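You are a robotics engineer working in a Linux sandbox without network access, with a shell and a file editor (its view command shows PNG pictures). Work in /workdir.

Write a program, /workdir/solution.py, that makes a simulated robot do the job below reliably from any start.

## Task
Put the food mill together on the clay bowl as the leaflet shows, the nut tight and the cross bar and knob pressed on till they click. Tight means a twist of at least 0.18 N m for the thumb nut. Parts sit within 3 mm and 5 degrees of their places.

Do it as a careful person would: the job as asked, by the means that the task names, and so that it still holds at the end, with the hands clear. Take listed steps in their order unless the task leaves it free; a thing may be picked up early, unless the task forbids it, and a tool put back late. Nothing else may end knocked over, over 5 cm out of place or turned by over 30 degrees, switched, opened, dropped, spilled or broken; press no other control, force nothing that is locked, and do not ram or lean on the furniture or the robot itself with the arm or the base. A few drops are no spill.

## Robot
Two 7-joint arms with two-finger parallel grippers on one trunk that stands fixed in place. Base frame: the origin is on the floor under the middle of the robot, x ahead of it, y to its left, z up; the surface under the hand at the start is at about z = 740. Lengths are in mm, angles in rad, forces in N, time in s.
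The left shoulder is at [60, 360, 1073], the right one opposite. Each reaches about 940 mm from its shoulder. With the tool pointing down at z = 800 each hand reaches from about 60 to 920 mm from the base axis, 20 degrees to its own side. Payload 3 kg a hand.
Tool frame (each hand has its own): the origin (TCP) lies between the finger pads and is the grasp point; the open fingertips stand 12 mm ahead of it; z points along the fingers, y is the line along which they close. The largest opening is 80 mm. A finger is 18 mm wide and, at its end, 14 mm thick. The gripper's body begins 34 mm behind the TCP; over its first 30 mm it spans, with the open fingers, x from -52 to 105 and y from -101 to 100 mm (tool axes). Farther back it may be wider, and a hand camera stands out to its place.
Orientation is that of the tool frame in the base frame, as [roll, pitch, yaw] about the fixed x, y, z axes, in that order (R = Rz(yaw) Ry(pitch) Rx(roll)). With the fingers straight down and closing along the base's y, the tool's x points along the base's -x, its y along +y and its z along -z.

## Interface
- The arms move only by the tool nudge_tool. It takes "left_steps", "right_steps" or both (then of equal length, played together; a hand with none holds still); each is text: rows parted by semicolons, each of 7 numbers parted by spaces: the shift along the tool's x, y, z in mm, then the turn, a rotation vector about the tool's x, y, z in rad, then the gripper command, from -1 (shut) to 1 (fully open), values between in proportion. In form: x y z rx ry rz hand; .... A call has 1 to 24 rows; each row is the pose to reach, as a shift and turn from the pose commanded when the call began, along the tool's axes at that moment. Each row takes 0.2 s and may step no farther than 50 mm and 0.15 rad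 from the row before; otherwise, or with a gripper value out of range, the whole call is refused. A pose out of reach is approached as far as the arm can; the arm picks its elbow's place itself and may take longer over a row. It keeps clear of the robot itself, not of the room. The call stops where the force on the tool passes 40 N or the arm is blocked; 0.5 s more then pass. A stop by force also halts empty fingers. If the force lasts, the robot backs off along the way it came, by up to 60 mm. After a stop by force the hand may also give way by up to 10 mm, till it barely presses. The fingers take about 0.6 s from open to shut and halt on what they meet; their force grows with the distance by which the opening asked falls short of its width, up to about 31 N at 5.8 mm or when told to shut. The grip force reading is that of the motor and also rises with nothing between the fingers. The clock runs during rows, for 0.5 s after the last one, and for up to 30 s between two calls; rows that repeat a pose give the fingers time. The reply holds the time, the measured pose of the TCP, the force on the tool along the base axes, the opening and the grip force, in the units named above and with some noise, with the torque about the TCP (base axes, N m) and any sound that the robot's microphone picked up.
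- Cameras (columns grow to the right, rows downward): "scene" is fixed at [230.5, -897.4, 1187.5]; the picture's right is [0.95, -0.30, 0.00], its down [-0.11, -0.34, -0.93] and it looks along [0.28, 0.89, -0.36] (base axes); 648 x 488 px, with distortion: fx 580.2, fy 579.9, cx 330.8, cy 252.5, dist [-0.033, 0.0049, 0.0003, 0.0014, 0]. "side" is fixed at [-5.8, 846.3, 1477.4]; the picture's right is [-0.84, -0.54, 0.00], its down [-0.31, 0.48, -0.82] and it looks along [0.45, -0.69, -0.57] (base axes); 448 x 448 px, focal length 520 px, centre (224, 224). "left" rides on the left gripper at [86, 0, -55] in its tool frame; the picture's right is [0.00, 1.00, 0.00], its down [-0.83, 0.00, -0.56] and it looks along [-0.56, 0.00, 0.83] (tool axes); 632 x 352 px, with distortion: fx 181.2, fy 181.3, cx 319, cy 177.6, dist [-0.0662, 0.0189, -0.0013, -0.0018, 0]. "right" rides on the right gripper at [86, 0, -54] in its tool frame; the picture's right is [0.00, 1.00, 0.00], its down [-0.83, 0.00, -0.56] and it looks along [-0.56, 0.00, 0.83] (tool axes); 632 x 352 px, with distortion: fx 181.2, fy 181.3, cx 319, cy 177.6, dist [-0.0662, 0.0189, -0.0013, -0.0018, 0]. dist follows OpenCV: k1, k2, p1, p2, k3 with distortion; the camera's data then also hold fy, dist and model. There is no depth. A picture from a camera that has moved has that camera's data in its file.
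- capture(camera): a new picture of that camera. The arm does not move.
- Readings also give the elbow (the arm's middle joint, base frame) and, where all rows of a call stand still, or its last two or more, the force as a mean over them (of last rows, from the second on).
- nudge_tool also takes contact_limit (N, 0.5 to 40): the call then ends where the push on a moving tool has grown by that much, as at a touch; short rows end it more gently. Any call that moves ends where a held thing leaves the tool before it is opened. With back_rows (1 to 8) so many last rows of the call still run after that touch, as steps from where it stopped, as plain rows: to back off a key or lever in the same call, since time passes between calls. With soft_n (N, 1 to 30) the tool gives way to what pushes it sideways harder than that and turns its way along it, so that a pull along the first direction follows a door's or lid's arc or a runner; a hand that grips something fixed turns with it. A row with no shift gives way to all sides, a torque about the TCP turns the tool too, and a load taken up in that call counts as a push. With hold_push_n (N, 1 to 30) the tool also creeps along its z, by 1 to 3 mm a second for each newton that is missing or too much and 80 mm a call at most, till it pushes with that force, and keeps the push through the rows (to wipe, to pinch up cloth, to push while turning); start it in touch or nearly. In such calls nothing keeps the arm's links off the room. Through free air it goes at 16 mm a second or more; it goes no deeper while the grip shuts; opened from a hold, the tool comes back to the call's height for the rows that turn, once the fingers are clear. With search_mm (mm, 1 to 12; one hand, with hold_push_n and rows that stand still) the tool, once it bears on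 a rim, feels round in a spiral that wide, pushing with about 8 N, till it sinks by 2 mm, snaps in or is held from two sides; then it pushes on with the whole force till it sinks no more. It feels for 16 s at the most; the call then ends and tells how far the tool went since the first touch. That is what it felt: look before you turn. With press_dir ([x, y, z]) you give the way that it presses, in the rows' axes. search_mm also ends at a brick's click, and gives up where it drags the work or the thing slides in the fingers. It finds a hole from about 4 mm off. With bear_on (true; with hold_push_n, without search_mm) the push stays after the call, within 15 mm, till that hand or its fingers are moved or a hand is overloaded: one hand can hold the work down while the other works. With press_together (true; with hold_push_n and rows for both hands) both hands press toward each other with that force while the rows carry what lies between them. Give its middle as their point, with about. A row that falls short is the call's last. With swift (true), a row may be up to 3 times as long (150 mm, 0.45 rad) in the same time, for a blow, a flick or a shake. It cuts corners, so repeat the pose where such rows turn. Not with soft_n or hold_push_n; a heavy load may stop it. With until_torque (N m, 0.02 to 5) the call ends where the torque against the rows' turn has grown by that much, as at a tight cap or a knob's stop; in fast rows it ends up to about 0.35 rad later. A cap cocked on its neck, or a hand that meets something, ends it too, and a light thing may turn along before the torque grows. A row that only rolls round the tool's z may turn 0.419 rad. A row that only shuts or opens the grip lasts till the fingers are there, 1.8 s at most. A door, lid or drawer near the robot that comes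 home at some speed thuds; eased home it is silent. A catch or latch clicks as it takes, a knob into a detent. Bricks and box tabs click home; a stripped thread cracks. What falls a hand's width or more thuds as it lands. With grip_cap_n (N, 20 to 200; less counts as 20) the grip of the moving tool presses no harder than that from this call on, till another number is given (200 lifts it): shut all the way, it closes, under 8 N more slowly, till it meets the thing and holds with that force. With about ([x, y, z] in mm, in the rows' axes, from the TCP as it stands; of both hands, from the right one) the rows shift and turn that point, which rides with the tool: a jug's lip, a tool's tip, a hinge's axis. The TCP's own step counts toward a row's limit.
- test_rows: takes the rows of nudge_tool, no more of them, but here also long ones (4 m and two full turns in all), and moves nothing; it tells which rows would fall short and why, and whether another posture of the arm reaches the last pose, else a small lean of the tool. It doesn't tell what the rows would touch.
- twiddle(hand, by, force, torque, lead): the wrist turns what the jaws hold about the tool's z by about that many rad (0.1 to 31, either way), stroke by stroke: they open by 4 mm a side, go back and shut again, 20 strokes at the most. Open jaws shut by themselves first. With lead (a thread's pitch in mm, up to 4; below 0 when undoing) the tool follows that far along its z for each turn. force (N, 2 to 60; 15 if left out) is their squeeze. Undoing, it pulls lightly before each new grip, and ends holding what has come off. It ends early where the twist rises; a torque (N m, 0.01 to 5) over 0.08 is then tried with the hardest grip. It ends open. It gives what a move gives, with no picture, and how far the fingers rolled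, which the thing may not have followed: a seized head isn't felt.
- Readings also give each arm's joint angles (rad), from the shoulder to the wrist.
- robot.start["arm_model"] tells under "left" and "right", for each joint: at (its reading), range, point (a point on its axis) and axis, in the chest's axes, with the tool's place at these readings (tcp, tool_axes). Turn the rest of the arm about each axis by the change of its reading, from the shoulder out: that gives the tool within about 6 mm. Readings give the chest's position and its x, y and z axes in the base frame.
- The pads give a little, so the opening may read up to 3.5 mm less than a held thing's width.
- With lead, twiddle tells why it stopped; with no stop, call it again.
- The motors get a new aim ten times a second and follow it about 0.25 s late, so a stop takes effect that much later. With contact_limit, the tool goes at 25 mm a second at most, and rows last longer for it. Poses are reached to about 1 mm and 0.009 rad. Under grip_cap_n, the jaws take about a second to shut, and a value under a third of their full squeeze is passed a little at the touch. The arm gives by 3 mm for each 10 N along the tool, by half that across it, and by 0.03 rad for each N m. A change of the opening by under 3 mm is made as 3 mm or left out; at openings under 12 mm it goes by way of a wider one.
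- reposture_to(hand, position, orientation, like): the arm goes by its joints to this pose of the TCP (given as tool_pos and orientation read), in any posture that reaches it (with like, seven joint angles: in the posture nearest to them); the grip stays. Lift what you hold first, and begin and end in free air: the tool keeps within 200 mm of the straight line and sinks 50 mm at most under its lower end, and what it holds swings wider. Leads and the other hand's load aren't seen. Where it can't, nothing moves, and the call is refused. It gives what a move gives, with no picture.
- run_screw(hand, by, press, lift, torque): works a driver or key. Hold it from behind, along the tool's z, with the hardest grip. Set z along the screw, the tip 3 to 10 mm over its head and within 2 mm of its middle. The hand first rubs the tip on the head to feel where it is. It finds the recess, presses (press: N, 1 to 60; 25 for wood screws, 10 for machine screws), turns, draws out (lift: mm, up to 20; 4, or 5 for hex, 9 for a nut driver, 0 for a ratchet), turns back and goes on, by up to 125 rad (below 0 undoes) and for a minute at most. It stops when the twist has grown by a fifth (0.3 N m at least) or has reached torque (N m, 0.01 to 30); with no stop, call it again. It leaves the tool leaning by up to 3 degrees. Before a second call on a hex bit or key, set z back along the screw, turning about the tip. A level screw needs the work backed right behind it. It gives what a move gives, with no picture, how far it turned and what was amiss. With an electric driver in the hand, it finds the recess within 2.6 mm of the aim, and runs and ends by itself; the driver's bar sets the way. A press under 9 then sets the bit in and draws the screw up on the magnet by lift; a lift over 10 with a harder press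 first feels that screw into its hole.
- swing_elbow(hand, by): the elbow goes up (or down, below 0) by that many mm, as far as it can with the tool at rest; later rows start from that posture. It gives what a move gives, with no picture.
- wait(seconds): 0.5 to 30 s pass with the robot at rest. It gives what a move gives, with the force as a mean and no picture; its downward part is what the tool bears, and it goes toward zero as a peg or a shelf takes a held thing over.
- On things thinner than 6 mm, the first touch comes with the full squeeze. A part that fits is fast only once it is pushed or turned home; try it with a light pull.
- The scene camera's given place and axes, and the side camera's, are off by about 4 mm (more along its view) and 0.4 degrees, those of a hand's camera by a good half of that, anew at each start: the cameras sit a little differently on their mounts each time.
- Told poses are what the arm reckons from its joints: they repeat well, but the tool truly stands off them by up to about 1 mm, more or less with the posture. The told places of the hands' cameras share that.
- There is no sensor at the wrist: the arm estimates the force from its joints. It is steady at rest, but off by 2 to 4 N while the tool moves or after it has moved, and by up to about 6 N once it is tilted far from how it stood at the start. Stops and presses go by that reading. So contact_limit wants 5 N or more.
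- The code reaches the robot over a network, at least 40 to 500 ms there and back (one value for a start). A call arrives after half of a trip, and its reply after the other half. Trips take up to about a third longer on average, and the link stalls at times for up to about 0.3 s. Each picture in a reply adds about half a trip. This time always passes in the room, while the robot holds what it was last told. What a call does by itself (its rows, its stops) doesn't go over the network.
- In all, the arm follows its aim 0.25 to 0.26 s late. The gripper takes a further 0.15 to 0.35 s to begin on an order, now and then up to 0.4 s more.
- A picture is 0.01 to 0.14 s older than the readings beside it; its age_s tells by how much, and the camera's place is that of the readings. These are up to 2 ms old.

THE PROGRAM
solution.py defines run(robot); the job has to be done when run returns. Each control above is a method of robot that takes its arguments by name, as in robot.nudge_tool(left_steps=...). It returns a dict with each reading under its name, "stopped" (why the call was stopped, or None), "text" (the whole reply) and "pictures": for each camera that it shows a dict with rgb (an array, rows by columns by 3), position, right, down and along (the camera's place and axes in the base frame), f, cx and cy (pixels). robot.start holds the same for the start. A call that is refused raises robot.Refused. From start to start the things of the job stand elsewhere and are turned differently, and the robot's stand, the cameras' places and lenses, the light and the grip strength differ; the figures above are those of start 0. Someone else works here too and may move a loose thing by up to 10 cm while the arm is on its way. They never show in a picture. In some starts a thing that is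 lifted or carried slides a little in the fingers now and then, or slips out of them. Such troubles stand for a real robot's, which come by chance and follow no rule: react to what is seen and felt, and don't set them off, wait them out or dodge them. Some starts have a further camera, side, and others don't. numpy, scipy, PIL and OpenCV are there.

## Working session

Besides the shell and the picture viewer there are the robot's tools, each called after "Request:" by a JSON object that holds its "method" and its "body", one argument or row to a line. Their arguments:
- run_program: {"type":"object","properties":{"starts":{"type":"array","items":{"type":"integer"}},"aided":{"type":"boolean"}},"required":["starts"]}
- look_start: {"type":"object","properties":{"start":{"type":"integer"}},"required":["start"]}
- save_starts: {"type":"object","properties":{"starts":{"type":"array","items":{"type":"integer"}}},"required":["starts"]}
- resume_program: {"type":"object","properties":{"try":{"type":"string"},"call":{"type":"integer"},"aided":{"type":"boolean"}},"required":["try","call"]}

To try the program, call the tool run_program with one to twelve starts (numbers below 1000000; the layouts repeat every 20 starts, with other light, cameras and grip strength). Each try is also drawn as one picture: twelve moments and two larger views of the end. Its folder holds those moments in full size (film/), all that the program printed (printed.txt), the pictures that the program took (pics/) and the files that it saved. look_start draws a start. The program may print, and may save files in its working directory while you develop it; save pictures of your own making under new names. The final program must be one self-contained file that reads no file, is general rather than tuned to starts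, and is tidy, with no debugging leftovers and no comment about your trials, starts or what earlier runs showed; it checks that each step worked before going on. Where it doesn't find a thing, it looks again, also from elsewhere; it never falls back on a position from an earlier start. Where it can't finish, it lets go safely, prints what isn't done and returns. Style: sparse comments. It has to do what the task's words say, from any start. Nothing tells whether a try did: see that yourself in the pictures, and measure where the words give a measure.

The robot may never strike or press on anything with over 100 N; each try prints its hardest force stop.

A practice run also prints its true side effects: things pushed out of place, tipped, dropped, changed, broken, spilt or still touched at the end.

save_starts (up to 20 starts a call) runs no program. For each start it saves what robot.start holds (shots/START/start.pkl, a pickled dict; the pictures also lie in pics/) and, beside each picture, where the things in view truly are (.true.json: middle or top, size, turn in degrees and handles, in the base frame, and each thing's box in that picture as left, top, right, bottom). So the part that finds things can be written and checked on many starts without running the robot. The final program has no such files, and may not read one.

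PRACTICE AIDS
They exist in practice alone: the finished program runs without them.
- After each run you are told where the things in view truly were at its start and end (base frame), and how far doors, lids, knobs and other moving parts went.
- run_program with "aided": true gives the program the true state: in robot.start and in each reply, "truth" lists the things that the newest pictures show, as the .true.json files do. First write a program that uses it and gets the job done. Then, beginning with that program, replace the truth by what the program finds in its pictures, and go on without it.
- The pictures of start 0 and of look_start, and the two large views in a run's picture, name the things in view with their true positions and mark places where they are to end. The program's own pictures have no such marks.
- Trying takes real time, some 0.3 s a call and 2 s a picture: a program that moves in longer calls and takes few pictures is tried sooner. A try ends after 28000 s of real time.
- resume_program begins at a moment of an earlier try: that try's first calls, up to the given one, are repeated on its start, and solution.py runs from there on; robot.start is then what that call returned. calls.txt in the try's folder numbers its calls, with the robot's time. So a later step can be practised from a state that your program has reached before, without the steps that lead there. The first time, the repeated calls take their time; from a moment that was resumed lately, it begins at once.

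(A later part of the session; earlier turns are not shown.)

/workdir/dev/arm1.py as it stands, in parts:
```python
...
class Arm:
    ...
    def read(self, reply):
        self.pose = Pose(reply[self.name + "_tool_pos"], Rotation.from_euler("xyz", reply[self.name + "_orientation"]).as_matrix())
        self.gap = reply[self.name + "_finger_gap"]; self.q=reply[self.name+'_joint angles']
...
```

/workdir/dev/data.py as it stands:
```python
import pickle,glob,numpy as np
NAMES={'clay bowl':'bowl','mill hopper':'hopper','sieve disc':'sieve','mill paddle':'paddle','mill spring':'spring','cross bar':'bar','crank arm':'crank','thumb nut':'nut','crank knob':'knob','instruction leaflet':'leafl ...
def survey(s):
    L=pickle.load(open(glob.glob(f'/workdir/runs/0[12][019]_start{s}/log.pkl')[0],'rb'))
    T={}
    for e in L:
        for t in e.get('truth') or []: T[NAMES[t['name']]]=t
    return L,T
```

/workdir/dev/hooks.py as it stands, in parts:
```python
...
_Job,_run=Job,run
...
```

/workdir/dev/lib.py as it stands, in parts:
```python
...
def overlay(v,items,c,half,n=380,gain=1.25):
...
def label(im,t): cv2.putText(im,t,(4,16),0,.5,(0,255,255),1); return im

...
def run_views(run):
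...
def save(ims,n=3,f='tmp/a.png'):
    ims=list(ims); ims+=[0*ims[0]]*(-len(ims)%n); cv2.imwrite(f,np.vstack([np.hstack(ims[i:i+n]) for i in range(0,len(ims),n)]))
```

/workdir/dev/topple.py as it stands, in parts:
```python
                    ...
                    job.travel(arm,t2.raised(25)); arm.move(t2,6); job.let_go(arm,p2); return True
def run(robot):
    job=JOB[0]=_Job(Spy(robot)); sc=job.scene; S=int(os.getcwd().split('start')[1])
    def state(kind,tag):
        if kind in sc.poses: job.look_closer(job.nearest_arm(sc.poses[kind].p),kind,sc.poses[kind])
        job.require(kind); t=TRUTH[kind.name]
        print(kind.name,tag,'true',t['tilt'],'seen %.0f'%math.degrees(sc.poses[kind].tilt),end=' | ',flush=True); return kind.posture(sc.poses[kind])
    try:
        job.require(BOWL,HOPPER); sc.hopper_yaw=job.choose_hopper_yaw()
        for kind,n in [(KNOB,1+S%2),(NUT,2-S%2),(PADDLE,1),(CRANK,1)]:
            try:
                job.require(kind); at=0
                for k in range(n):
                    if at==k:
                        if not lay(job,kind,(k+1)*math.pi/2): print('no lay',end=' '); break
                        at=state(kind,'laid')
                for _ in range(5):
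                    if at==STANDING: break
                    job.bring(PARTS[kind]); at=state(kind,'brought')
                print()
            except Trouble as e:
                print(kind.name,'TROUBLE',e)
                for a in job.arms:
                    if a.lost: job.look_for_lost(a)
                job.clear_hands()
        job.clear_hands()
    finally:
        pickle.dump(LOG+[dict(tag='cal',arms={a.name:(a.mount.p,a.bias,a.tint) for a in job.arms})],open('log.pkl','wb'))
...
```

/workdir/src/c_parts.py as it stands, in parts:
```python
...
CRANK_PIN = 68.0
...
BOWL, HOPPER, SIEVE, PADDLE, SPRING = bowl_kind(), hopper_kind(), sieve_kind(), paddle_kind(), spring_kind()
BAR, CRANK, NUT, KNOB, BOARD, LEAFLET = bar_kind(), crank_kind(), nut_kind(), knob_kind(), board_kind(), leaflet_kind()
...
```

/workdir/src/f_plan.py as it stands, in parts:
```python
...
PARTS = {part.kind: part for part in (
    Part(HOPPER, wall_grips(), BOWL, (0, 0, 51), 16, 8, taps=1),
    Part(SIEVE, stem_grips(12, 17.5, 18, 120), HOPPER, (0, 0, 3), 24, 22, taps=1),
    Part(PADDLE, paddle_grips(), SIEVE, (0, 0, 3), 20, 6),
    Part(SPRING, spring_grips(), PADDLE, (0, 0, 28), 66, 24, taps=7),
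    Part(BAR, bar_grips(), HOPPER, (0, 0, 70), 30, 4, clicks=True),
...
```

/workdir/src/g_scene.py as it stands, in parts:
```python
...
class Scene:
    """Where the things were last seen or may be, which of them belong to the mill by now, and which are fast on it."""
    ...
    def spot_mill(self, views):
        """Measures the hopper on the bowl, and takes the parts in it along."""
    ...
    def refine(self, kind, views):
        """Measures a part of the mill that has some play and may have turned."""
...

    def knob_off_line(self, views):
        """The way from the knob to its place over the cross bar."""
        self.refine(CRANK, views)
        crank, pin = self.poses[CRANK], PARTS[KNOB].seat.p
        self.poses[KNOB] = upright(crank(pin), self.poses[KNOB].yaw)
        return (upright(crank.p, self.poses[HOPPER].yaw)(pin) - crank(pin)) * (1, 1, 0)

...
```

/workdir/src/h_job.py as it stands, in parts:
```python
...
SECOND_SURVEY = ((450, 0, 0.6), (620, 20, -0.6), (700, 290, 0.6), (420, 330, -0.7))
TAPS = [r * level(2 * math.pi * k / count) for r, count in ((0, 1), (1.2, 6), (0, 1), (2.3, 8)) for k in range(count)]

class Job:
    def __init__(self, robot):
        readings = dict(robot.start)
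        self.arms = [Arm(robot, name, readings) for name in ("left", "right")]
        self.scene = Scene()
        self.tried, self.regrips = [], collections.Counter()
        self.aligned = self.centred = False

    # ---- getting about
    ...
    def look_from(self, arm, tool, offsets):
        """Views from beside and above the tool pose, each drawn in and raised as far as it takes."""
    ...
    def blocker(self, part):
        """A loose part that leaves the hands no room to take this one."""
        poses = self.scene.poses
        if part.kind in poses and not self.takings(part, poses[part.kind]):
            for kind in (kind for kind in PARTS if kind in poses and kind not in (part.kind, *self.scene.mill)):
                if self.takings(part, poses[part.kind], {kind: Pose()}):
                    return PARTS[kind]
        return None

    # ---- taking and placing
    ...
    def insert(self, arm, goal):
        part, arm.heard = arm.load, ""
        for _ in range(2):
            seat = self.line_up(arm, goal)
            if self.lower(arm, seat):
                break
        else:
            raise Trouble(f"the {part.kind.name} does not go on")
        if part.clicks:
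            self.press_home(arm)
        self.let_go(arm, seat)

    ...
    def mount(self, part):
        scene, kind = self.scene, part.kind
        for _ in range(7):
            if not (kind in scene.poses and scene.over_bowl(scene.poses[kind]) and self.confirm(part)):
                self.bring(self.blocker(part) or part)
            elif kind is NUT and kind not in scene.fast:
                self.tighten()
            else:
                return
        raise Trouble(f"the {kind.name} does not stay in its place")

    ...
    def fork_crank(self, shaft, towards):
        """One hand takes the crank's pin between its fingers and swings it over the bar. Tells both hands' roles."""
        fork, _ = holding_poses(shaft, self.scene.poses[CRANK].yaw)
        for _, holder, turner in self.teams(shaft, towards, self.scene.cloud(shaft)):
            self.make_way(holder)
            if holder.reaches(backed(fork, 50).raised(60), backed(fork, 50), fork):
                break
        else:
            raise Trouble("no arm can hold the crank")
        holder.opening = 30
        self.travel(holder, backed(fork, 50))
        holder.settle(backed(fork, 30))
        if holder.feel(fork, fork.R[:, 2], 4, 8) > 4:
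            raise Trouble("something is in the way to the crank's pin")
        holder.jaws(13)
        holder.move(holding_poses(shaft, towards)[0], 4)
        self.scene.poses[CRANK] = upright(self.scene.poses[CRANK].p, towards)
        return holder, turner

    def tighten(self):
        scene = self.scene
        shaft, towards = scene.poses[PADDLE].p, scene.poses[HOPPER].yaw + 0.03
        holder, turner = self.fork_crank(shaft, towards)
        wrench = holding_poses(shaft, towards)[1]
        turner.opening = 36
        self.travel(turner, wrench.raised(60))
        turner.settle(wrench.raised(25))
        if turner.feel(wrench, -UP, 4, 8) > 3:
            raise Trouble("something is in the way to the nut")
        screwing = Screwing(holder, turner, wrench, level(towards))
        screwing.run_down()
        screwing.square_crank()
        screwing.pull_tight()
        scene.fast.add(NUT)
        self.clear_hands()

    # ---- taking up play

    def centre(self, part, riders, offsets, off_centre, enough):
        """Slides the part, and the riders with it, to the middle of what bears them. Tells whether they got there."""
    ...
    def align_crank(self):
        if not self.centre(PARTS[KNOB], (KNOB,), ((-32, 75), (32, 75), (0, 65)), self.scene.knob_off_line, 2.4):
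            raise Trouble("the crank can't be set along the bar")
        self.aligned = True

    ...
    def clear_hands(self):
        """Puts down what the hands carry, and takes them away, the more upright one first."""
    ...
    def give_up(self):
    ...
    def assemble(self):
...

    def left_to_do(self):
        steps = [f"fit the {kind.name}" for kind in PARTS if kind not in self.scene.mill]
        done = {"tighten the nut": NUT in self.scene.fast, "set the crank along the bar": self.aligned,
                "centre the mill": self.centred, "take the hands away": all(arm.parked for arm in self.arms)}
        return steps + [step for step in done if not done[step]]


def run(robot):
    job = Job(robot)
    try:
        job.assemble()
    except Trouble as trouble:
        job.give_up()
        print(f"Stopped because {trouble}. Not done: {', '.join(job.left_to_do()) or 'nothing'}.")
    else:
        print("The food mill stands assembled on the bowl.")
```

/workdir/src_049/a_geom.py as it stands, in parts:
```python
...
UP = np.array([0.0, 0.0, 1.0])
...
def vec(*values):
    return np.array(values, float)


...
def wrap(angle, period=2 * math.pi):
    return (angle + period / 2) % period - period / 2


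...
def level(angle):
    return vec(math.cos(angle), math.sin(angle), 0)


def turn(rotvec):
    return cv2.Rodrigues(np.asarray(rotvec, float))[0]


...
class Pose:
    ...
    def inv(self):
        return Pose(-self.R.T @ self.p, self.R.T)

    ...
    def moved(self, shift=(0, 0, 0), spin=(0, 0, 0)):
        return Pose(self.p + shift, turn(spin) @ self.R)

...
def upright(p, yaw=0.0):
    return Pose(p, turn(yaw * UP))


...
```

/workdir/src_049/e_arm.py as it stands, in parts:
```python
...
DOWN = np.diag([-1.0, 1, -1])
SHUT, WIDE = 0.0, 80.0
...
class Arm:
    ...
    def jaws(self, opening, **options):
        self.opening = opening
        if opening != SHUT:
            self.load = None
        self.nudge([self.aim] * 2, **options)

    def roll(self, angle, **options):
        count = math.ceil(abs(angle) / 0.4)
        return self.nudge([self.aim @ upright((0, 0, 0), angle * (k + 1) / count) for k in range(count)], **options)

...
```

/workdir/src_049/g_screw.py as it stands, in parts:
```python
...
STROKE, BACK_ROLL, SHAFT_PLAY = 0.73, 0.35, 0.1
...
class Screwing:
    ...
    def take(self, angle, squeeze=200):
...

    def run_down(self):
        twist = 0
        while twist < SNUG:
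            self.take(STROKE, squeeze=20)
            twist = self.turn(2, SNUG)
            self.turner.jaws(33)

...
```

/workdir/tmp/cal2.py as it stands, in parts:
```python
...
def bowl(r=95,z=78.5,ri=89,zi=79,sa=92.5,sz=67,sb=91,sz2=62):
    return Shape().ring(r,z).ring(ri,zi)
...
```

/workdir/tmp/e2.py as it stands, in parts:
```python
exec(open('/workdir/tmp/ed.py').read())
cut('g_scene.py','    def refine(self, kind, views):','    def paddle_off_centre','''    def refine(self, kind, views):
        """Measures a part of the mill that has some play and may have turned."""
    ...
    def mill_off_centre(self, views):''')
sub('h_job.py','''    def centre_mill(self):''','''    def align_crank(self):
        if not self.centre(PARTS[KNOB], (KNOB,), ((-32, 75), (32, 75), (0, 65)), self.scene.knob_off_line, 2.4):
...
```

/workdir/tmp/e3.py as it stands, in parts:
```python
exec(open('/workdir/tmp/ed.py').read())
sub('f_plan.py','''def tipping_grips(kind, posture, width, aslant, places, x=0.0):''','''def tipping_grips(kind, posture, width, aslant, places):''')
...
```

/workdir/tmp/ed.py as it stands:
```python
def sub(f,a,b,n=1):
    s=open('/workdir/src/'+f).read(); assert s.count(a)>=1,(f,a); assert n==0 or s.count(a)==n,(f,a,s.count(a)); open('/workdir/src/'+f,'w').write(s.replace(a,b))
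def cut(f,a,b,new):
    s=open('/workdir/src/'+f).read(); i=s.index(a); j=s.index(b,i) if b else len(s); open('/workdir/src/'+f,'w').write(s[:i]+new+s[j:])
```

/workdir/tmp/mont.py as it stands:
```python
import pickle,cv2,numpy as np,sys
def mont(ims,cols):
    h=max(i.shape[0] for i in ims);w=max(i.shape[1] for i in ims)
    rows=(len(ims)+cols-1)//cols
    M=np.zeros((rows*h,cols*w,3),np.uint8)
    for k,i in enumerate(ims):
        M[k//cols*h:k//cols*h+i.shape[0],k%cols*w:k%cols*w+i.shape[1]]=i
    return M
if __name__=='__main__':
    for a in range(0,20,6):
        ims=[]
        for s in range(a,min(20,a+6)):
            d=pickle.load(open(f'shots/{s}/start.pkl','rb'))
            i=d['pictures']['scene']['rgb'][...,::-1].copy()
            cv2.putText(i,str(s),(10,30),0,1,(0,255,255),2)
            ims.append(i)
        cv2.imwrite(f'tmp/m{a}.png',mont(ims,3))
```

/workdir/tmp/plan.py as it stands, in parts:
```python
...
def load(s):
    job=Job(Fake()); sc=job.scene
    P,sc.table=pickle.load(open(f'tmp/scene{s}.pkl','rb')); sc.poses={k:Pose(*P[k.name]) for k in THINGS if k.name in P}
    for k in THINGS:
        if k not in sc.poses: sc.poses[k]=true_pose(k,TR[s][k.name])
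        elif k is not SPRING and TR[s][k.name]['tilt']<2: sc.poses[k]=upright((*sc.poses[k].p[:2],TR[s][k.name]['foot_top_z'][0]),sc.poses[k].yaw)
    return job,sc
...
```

```bash
cd /workdir && cat > tmp/tw.py <<'E'
exec(open('dev/lib.py').read())
def note(tag,k,s,p): S[k]=s
def tp(k,t,z):
    R=turn(np.radians(t['yaw'])*UP); c=vec(*t['centre'])-R@vec(*{'hopper':(0,-42.5),'crank':(33.7,0)}.get(k.name,(0,0)),0); c[2]=z; return Pose(c,R)
ims=[]
for run in sys.argv[1:]:
    L=pickle.load(open(f'runs/{run}/log.pkl','rb')); R=run_views(run)
    last=max(e['n'] for e in L if e['tag']=='note' and e['a'][0]=='stroke')
    for e in L:
        if e['tag']=='note' and e['n']>last and (e['a'][0]=='inspect' or e['a'][0]=='off' and e['a'][1]=='knob'):
            D=[d for d in R if e['n']-5<=d['n']<=e['n']]; T=D[-1]['T']; V=[d['v'] for d in D]; S={}
            sc=Scene(); sc.mill=[BOWL]
            for k,z in ((BOWL,740),(HOPPER,791),(SIEVE,794),(PADDLE,797),(SPRING,825),(BAR,861),(CRANK,871),(NUT,879),(KNOB,879)):
                if k.name in T and T[k.name]['centre'][2]>775:
                    sc.poses[k]=tp(k,T[k.name],z)
                    if k is not BOWL: sc.mill.append(k)
            tp_,tc=sc.poses[PADDLE].yaw,sc.poses[CRANK].yaw
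            sc.poses[PADDLE]=upright(sc.poses[PADDLE].p,tp_+0.07)
            sc.spot_mill(V); sc.refine(PADDLE,V); sc.refine(CRANK,V)
            print(run,e['a'][:2],len(V),'paddle %.2f err %.1f'%(S[PADDLE],np.degrees(wrap(sc.poses[PADDLE].yaw-tp_))),'crank %.2f err %.1f'%(S[CRANK],np.degrees(wrap(sc.poses[CRANK].yaw-tc))),'twist %.1f true %.0f'%(np.degrees(wrap(sc.poses[CRANK].yaw-sc.poses[PADDLE].yaw,np.pi/2)),np.degrees(wrap(tc-tp_,np.pi/2))),flush=True)
            if e['a'][1]=='nut': ims+=[label(overlay(v,[(PADDLE.shape,sc.poses[PADDLE])],sc.poses[PADDLE].p+20*UP,75,n=420),run) for v in V[:2]]
save(ims[:6])
E
(python3 tmp/tw.py 052_start95 052_start96 050_start114 & (python3 tmp/tw.py 052_start92 052_start93 052_start94; sleep 20; true); wait)
```

```text
052_start95 ['inspect', 'nut'] 2 paddle 0.60 err -0.2 crank 0.36 err 1.0 twist 2.2 true 1
052_start92 ['inspect', 'nut'] 2 paddle 0.48 err -0.4 crank 0.44 err -1.4 twist 2.9 true 4
052_start95 ['inspect', 'knob'] 2 paddle 0.54 err 0.1 crank 0.46 err -0.3 twist -0.5 true 0
052_start92 ['inspect', 'knob'] 2 paddle 0.52 err -0.4 crank 0.61 err -0.9 twist 3.5 true 4
052_start92 ['off', 'knob'] 3 paddle 0.46 err -0.6 crank 0.65 err -0.1 twist 4.6 true 4
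052_start95 ['off', 'knob'] 3 paddle 0.56 err -0.0 crank 0.54 err -0.3 twist -0.3 true 0
052_start93 ['inspect', 'nut'] 2 paddle 0.46 err -0.1 crank 0.40 err -1.0 twist 0.1 true 1
052_start96 ['inspect', 'nut'] 2 paddle 0.48 err -0.1 crank 0.35 err 0.9 twist 1.9 true 1
052_start93 ['inspect', 'knob'] 2 paddle 0.51 err -0.5 crank 0.46 err -1.7 twist -0.1 true 1
052_start96 ['inspect', 'knob'] 2 paddle 0.74 err 0.4 crank 0.62 err -0.1 twist 0.5 true 1
052_start93 ['off', 'knob'] 3 paddle 0.73 err 0.2 crank 0.59 err 0.3 twist 1.0 true 1
052_start96 ['off', 'knob'] 3 paddle 0.56 err 1.4 crank 0.45 err -0.7 twist -1.1 true 1
052_start94 ['inspect', 'nut'] 2 paddle 0.54 err 1.1 crank 0.48 err -2.2 twist -1.2 true 2
052_start96 ['off', 'knob'] 3 paddle 0.52 err 0.6 crank 0.49 err -0.9 twist -1.5 true 0
052_start94 ['inspect', 'knob'] 2 paddle 0.56 err 0.2 crank 0.46 err -2.2 twist -1.4 true 1
050_start114 ['inspect', 'nut'] 2 paddle 0.54 err 0.2 crank 0.40 err 1.0 twist 1.8 true 1
050_start114 ['inspect', 'knob'] 2 paddle 0.61 err 0.4 crank 0.54 err 0.3 twist 0.9 true 1
052_start94 ['off', 'knob'] 3 paddle 0.52 err 0.1 crank 0.46 err 0.1 twist 1.1 true 1
```

View /workdir/tmp/a.png

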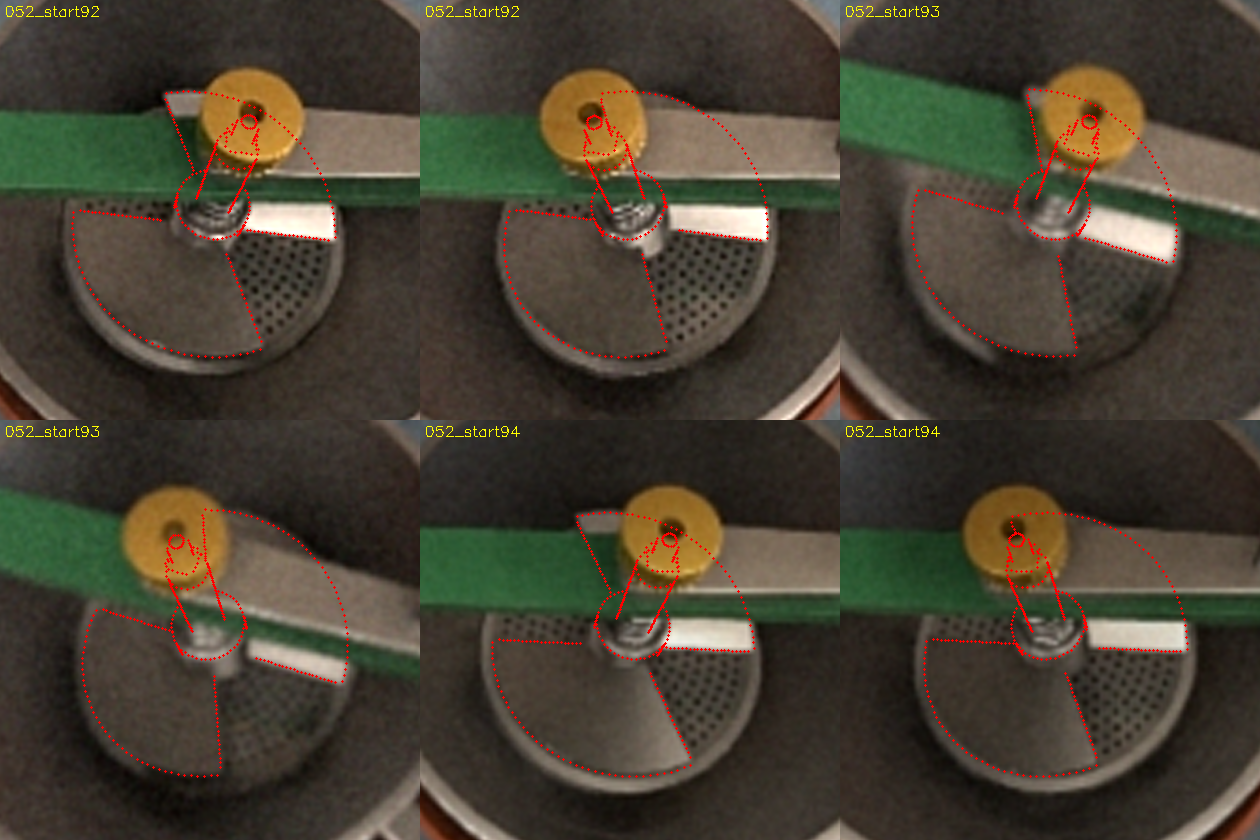

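```bash
cd /workdir && cat src/a_geom.py | sed -n 1,96p | grep -n -A8 'def moved\|def wrap\|def hand_pose'; cat > tmp/tw2.py <<'E'
exec(open('tmp/tw.py').read().split('ims=[]')[0])
ims=[]
for run in sys.argv[1:]:
    L=pickle.load(open(f'runs/{run}/log.pkl','rb')); R=run_views(run)
    last=max(e['n'] for e in L if e['tag']=='note' and e['a'][0]=='stroke')
    for e in L:
        if e['tag']=='note' and e['n']>last and (e['a'][0]=='inspect' or e['a'][0]=='off' and e['a'][1]=='knob'):
            D=[d for d in R if e['n']-5<=d['n']<=e['n']]; T=D[-1]['T']; V=[d['v'] for d in D]; S={}
            sc=Scene(); sc.mill=[BOWL]
            for k,z in ((BOWL,740),(HOPPER,791),(SIEVE,794),(PADDLE,797),(SPRING,825),(BAR,861),(CRANK,871),(NUT,879),(KNOB,879)):
                if k.name in T and T[k.name]['centre'][2]>775:
                    sc.poses[k]=tp(k,T[k.name],z)
                    if k is not BOWL: sc.mill.append(k)
            c0=sc.poses[CRANK]; out=''
            for sub_ in [V[:1],V[1:2],V[:2]]+[V]*(len(V)>2):
                sc.poses[CRANK]=c0; sc.refine(CRANK,sub_); p=sc.poses[CRANK]; d=c0.inv(p.p)
                out+=' | %.2f %+.1f dy %+.1f dz %+.1f'%(S[CRANK],np.degrees(wrap(p.yaw-c0.yaw)),d[1],d[2])
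            print(run,e['a'][:2],'rel %.0f'%np.degrees(wrap(Pose(R=V[0].tool.R@DOWN).yaw-c0.yaw)),out,flush=True)
            if '94' in run: ims+=[label(overlay(v,[(CRANK.shape,p)],c0(CRANK.middle),65,n=420),str(e['a'][:2])) for v in V[:2]]
if ims: save(ims[:6])
E
(python3 tmp/tw2.py 052_start95 052_start96 050_start114 & python3 tmp/tw2.py 052_start92 052_start93 052_start94; wait) | sort
```

```text
35:def wrap(angle, period=2 * math.pi):
36-    return (angle + period / 2) % period - period / 2
37-
38-
39-def heading(v):
40-    return math.atan2(v[1], v[0])
41-
42-
43-def level(angle):
--
77:    def moved(self, shift=(0, 0, 0), spin=(0, 0, 0)):
78-        return Pose(self.p + shift, turn(spin) @ self.R)
79-
80-    def raised(self, dz):
81-        return self.moved(dz * UP)
82-
83-    def at_height(self, z):
84-        return self.raised(z - self.p[2])
85-
--
94:def hand_pose(p, yaw, pitch=0.0, roll=0.0):
95-    """Fingers down, the camera looking along yaw; pitch swings the fingers on that way, roll to its left."""
96-    return Pose(p, turn(yaw * UP) @ turn([0, -pitch, 0]) @ turn([roll, 0, 0]) @ np.diag([-1.0, 1, -1]))
050_start114 ['inspect', 'knob'] rel 75  | 0.64 +0.3 dy +1.0 dz +0.0 | 0.47 +1.1 dy +0.7 dz +0.0 | 0.55 +0.3 dy +1.0 dz +0.0
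050_start114 ['inspect', 'nut'] rel 93  | 0.41 +1.0 dy -0.5 dz +0.1 | 0.40 +2.7 dy -0.5 dz -0.0 | 0.39 +1.2 dy -0.5 dz +0.1
052_start92 ['inspect', 'knob'] rel 76  | 0.49 +0.2 dy +0.6 dz +0.1 | 0.68 -0.4 dy +0.8 dz +0.1 | 0.59 -0.4 dy +0.8 dz +0.2
052_start92 ['inspect', 'nut'] rel 93  | 0.49 +0.7 dy -0.6 dz +0.1 | 0.39 +0.3 dy +0.1 dz +0.1 | 0.48 +1.1 dy -1.0 dz +0.2
052_start92 ['off', 'knob'] rel 75  | 0.75 -0.1 dy -0.3 dz +0.0 | 0.46 -0.3 dy -0.5 dz +0.0 | 0.62 -0.1 dy -0.4 dz +0.1 | 0.63 -0.0 dy -0.4 dz +0.2
052_start93 ['inspect', 'knob'] rel 75  | 0.40 +2.2 dy -0.7 dz -0.0 | 0.47 +2.8 dy -0.2 dz -0.0 | 0.45 -0.8 dy +1.1 dz +0.2
052_start93 ['inspect', 'nut'] rel 107  | 0.38 -1.4 dy +1.6 dz +0.1 | 0.53 +0.5 dy +0.7 dz -0.0 | 0.41 -0.9 dy +1.3 dz +0.0
052_start93 ['off', 'knob'] rel 0  | 0.59 +0.0 dy -0.1 dz +0.1 | 0.64 +0.2 dy -0.6 dz +0.0 | 0.60 -0.0 dy -0.2 dz +0.3 | 0.58 +0.2 dy -0.4 dz +0.4
052_start94 ['inspect', 'knob'] rel 76  | 0.39 +0.1 dy +0.7 dz +0.0 | 0.46 -1.2 dy +0.4 dz +0.1 | 0.41 -0.9 dy +0.8 dz +0.1
052_start94 ['inspect', 'nut'] rel 92  | 0.48 -1.7 dy +1.7 dz +0.1 | 0.48 -1.6 dy +2.0 dz +0.1 | 0.49 -2.0 dy +2.1 dz +0.1
052_start94 ['off', 'knob'] rel 76  | 0.43 -0.2 dy -0.7 dz -0.0 | 0.44 +0.9 dy -0.9 dz +0.0 | 0.41 +2.9 dy -1.1 dz -0.1 | 0.43 +0.1 dy -0.8 dz +0.0
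052_start95 ['inspect', 'knob'] rel 105  | 0.50 -0.4 dy -0.6 dz -0.0 | 0.45 -0.9 dy -0.5 dz -0.0 | 0.45 -0.6 dy -0.6 dz +0.0
052_start95 ['inspect', 'nut'] rel -102  | 0.51 -0.0 dy -0.5 dz -0.1 | 0.33 +0.4 dy -0.5 dz -0.0 | 0.40 +0.4 dy -0.7 dz -0.1
052_start95 ['off', 'knob'] rel 105  | 0.44 -1.0 dy -0.3 dz -0.0 | 0.52 -0.3 dy -0.5 dz +0.0 | 0.46 -0.8 dy -0.4 dz +0.1 | 0.51 -0.4 dy -0.6 dz +0.1
052_start96 ['inspect', 'knob'] rel 2  | 0.61 -0.3 dy -0.2 dz +0.1 | 0.61 -0.2 dy -0.1 dz +0.0 | 0.61 -0.3 dy -0.2 dz +0.2
052_start96 ['inspect', 'nut'] rel -87  | 0.33 +0.5 dy -0.5 dz +0.1 | 0.35 +0.3 dy -0.3 dz +0.0 | 0.35 +0.6 dy -0.6 dz +0.1
052_start96 ['off', 'knob'] rel 120  | 0.49 -1.7 dy +0.3 dz +0.0 | 0.50 -0.5 dy -0.1 dz +0.0 | 0.47 -1.2 dy +0.2 dz +0.1 | 0.47 -1.1 dy +0.1 dz +0.2
052_start96 ['off', 'knob'] rel 123  | 0.41 -2.0 dy +0.4 dz +0.0 | 0.49 -0.6 dy +0.4 dz +0.1 | 0.43 -0.5 dy +0.4 dz +0.1 | 0.42 -0.6 dy +0.4 dz +0.1
```

View /workdir/tmp/a.png

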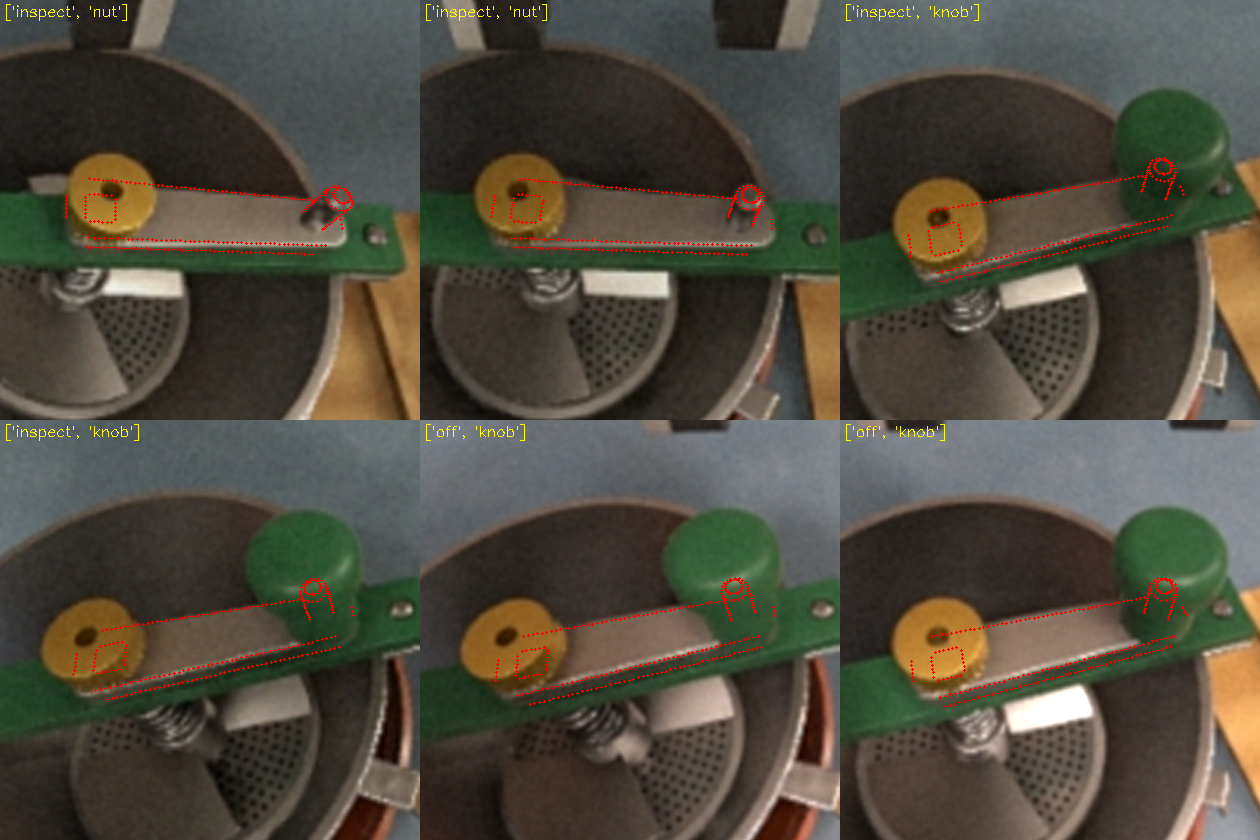

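```bash
cd /workdir && python3 - <<'E'
exec(open('tmp/ed.py').read())
sub('g_screw.py','''    def run_down(self):
''','''    def ease(self, strokes):
        for _ in range(strokes):
            self.take(-STROKE)
            self.turner.roll(-2 * STROKE, until_torque=0.6)
            self.turner.jaws(33)

    def run_down(self):
''')
sub('g_screw.py','''        for _ in range(2):
            self.take(-STROKE)
            self.turner.roll(-2 * STROKE, until_torque=0.6)
            self.turner.jaws(33)
        self.holder.jaws(SHUT''','''        self.ease(2)
        self.holder.jaws(SHUT''')
sub('g_scene.py','''    def knob_off_line(self, views):''','''    def crank_twist(self, views):
        """The angle between the crank's square hole and the shaft's square."""
        self.spot_mill(views)
        for kind in (PADDLE, CRANK):
            self.refine(kind, views)
        return abs(wrap(self.poses[CRANK].yaw - self.poses[PADDLE].yaw, math.pi / 2))

    def knob_off_line(self, views):''')
sub('h_job.py','''        self.aligned = self.centred = False
''','''        self.twists, self.aligned, self.centred = [], False, False
''')
sub('h_job.py','''            elif kind is NUT and kind not in scene.fast:
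''','''            elif kind is NUT and (kind not in scene.fast or (len(self.twists) < 3 and self.crank_askew(0.058))):
''')
sub('h_job.py','''        self.scene.poses[CRANK] = upright(self.scene.poses[CRANK].p, towards)
        return holder, turner
''','''        poses = self.scene.poses
        poses.update({kind: poses[kind].moved(spin=(towards - poses[CRANK].yaw) * UP) for kind in (PADDLE, CRANK)})
        return holder, turner

    def crank_askew(self, angle):
        return bool(self.twists) and self.twists[-1] > angle
''')
sub('h_job.py','''    def tighten(self):
        scene = self.scene
''','''    def tighten(self):
        """Screws the nut on, or anew where it has clamped the crank askew, and looks how the crank sits."""
        scene = self.scene
''')
sub('h_job.py','''        screwing.run_down()
''','''        if NUT in scene.fast:
            scene.fast.remove(NUT)
            screwing.ease(3)
        screwing.run_down()
''')
sub('h_job.py','''        scene.fast.add(NUT)
        self.clear_hands()
''','''        scene.fast.add(NUT)
        self.clear_hands()
        views = self.look_from(turner, wrench.moved(CRANK_PIN * level(towards)), OVER_CRANK)
        self.twists.append(scene.crank_twist(views))
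        note("twist", CRANK, math.degrees(self.twists[-1]))  # dev
''')
sub('h_job.py','((-32, 75), (32, 75), (0, 65)), self.scene.knob_off_line','OVER_CRANK, self.scene.knob_off_line')
sub('h_job.py','TAPS = [','OVER_CRANK = ((-32, 75), (32, 75), (0, 65))\nTAPS = [')
cut('h_job.py','    def left_to_do(self):',None,'''    def left_to_do(self):
        steps = [f"fit the {kind.name}" for kind in PARTS if kind not in self.scene.mill]
        done = {"tighten the nut": NUT in self.scene.fast, "set the crank square": not self.crank_askew(0.087),
                "set the crank along the bar": self.aligned, "centre the mill": self.centred,
                "take the hands away": all(arm.parked for arm in self.arms)}
        return steps + [step for step in done if not done[step]]


def run(robot):
    job = Job(robot)
    try:
        job.assemble()
    except Trouble as trouble:
        print(f"Stopped because {trouble}.")
        job.give_up()
    left = job.left_to_do()
    print(f"Not done: {', '.join(left)}." if left else "The food mill stands assembled on the bowl.")
''')
s=open('dev/topple.py').read()
s=s.replace('def run(robot):','def topple(robot):')
s=s.replace("for kind,n in [(KNOB,1+S%2),(NUT,2-S%2),(PADDLE,1),(CRANK,1)]:","for kind,n in [(CRANK,1),(NUT,1),(NUT,1),(NUT,2),(KNOB,2)]:")
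s+='''
_full=run
_askew=_Job.crank_askew
_Job.crank_askew=lambda s,a: len(s.twists)==1 or _askew(s,a)
def run(robot):
    (_full if int(os.getcwd().split('start')[1])>=97 else topple)(robot)
'''
open('dev/topple2.py','w').write(s)
E
python3 dev/build.py dev dev/hooks.py dev/topple2.py; awk 'length>120 && !/# dev$/' src/*.py
```

```text
2157 lines
```

Request:
{"method": "run_program", "body": {
  "starts": [97,98,99,56,63],
  "aided": true
}}

```text
start 97: the program ran to its end; ended at 1245 s after 784 calls; force stops 0; side effects: none; picture: runs/053_start97/film.png
truly, at the start (base frame, mm): clay bowl middle [590.0, 163.0, 781.0], turned -91.0 degrees; mill hopper middle [599.0, 508.0, 780.0], turned -136.0 degrees; sieve disc middle [487.0, 384.0, 750.0], turned -83.0 degrees; mill paddle middle [626.0, -8.0, 786.0], turned -90.0 degrees; mill spring middle [376.0, -90.0, 764.0], turned -143.0 degrees; crank arm middle [480.0, -266.0, 753.0], turned -170.0 degrees; cross bar middle [450.0, -87.0, 759.0], turned -88.0 degrees; thumb nut middle [688.0, -145.0, 747.0], turned 94.0 degrees; crank knob middle [539.0, -122.0, 759.0], turned 106.0 degrees; wide drying board middle [411.0, -108.0, 748.0], turned -88.0 degrees; instruction leaflet middle [839.0, -101.0, 873.0], turned -95.0 degrees
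truly, at the end (base frame, mm): clay bowl middle [591.0, 163.0, 781.0], turned -91.0 degrees; mill hopper middle [548.0, 164.0, 832.0], turned -91.0 degrees; sieve disc middle [590.0, 163.0, 805.0], turned -176.0 degrees; mill paddle middle [590.0, 163.0, 843.0], turned -92.0 degrees; mill spring middle [590.0, 164.0, 843.0], turned 173.0 degrees; crank arm middle [589.0, 130.0, 884.0], turned -91.0 degrees; cross bar middle [590.0, 164.0, 865.0], turned -91.0 degrees; thumb nut middle [590.0, 163.0, 887.0], turned -87.0 degrees; crank knob middle [588.0, 96.0, 898.0], turned 15.0 degrees
Trying again: the paddle slipped out of the fingers.
The food mill stands assembled on the bowl.
cpu 178

start 98: the program ran to its end; ended at 1091 s after 701 calls; force stops 0; side effects: none; picture: runs/053_start98/film.png
truly, at the start (base frame, mm): clay bowl middle [495.0, 221.0, 781.0], turned 13.0 degrees; mill hopper middle [688.0, 567.0, 780.0], turned -92.0 degrees; sieve disc middle [694.0, 253.0, 750.0], turned -158.0 degrees; mill paddle middle [691.0, 48.0, 786.0], turned -95.0 degrees; mill spring middle [442.0, -85.0, 764.0], turned 164.0 degrees; crank arm middle [591.0, -274.0, 753.0], turned -107.0 degrees; cross bar middle [549.0, -45.0, 759.0], turned -93.0 degrees; thumb nut middle [695.0, -108.0, 747.0], turned 64.0 degrees; crank knob middle [460.0, -265.0, 759.0], turned 105.0 degrees; wide drying board middle [508.0, -63.0, 748.0], turned -93.0 degrees; instruction leaflet middle [913.0, -100.0, 873.0], turned -93.0 degrees
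truly, at the end (base frame, mm): clay bowl middle [495.0, 220.0, 781.0], turned 13.0 degrees; mill hopper middle [454.0, 210.0, 832.0], turned -76.0 degrees; sieve disc middle [495.0, 220.0, 805.0], turned -147.0 degrees; mill paddle middle [495.0, 220.0, 843.0], turned -78.0 degrees; mill spring middle [495.0, 221.0, 843.0], turned -178.0 degrees; crank arm middle [503.0, 187.0, 884.0], turned -77.0 degrees; cross bar middle [495.0, 220.0, 865.0], turned -76.0 degrees; thumb nut middle [495.0, 220.0, 887.0], turned -127.0 degrees; crank knob middle [510.0, 154.0, 898.0], turned 29.0 degrees
The food mill stands assembled on the bowl.
cpu 148

start 99: the program ran to its end; ended at 1224 s after 701 calls; force stops 0; side effects: none; picture: runs/053_start99/film.png
truly, at the start (base frame, mm): clay bowl middle [660.0, 136.0, 781.0], turned -91.0 degrees; mill hopper middle [801.0, 395.0, 780.0], turned -101.0 degrees; sieve disc middle [536.0, 448.0, 750.0], turned 3.0 degrees; mill paddle middle [704.0, -62.0, 786.0], turned 72.0 degrees; mill spring middle [481.0, -259.0, 764.0], turned -154.0 degrees; crank arm middle [663.0, -305.0, 753.0], turned 121.0 degrees; cross bar middle [554.0, -99.0, 759.0], turned -78.0 degrees; thumb nut middle [739.0, -194.0, 747.0], turned -7.0 degrees; crank knob middle [539.0, -338.0, 759.0], turned -124.0 degrees; wide drying board middle [519.0, -126.0, 748.0], turned -78.0 degrees; instruction leaflet middle [889.0, -190.0, 873.0], turned -91.0 degrees
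truly, at the end (base frame, mm): clay bowl middle [660.0, 136.0, 781.0], turned -91.0 degrees; mill hopper middle [617.0, 137.0, 832.0], turned -93.0 degrees; sieve disc middle [660.0, 135.0, 805.0], turned -78.0 degrees; mill paddle middle [659.0, 134.0, 843.0], turned 86.0 degrees; mill spring middle [659.0, 135.0, 843.0], turned 111.0 degrees; crank arm middle [657.0, 101.0, 884.0], turned -93.0 degrees; cross bar middle [659.0, 135.0, 865.0], turned -93.0 degrees; thumb nut middle [659.0, 134.0, 887.0], turned 171.0 degrees; crank knob middle [655.0, 67.0, 898.0], turned 142.0 degrees
The food mill stands assembled on the bowl.
cpu 140

start 56: the program ran to its end; ended at 423 s after 212 calls; force stops 0; side effects: none; picture: runs/053_start56/film.png
truly, at the start (base frame, mm): clay bowl middle [551.0, 23.0, 781.0], turned -175.0 degrees; mill hopper middle [458.0, 345.0, 780.0], turned 8.0 degrees; sieve disc middle [352.0, 22.0, 750.0], turned 115.0 degrees; mill paddle middle [564.0, -209.0, 786.0], turned 163.0 degrees; mill spring middle [285.0, -235.0, 757.0], turned 119.0 degrees; crank arm middle [487.0, -447.0, 753.0], turned -9.0 degrees; cross bar middle [440.0, -215.0, 759.0], turned -90.0 degrees; thumb nut middle [662.0, -327.0, 747.0], turned -139.0 degrees; crank knob middle [579.0, -378.0, 759.0], turned -38.0 degrees; wide drying board middle [400.0, -235.0, 748.0], turned -90.0 degrees; instruction leaflet middle [809.0, -276.0, 873.0], turned -87.0 degrees
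truly, at the end (base frame, mm): 
crank TROUBLE the crank slipped out of the fingers
nut laid true 15 seen 17 | 
nut laid true 90 seen 90 | nut brought true 163 seen 0 | 
no lay 
knob laid true 0 seen 81 | no lay knob brought true 0 seen 0 |

start 63: the program ran to its end; ended at 278 s after 149 calls; force stops 0; side effects: none; picture: runs/053_start63/film.png
truly, at the start (base frame, mm): clay bowl middle [700.0, 130.0, 781.0], turned -90.0 degrees; mill hopper middle [940.0, 394.0, 780.0], turned -7.0 degrees; sieve disc middle [655.0, 341.0, 750.0], turned -85.0 degrees; mill paddle middle [752.0, -49.0, 786.0], turned -170.0 degrees; mill spring middle [462.0, -268.0, 757.0], turned 15.0 degrees; crank arm middle [526.0, 209.0, 753.0], turned 11.0 degrees; cross bar middle [615.0, -158.0, 759.0], turned -89.0 degrees; thumb nut middle [850.0, -220.0, 747.0], turned 159.0 degrees; crank knob middle [695.0, -212.0, 759.0], turned 27.0 degrees; wide drying board middle [576.0, -179.0, 748.0], turned -89.0 degrees
truly, at the end (base frame, mm): clay bowl middle [700.0, 130.0, 781.0], turned -90.0 degrees; mill hopper middle [940.0, 394.0, 780.0], turned -7.0 degrees; sieve disc middle [655.0, 341.0, 750.0], turned -85.0 degrees; mill paddle middle [752.0, -49.0, 786.0], turned -170.0 degrees; mill spring middle [462.0, -268.0, 757.0], turned 15.0 degrees; crank arm middle [585.0, 234.0, 750.0], turned -180.0 degrees; cross bar middle [615.0, -158.0, 759.0], turned -89.0 degrees; thumb nut middle [850.0, -220.0, 747.0], turned 159.0 degrees; crank knob middle [544.0, -419.0, 759.0], turned 174.0 degrees
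crank laid true 90 seen 97 | crank TROUBLE there is no way to take the crank
no lay 
no lay 
no lay 
knob laid true 81 seen 81 | no lay knob brought true 0 seen 0 |
```

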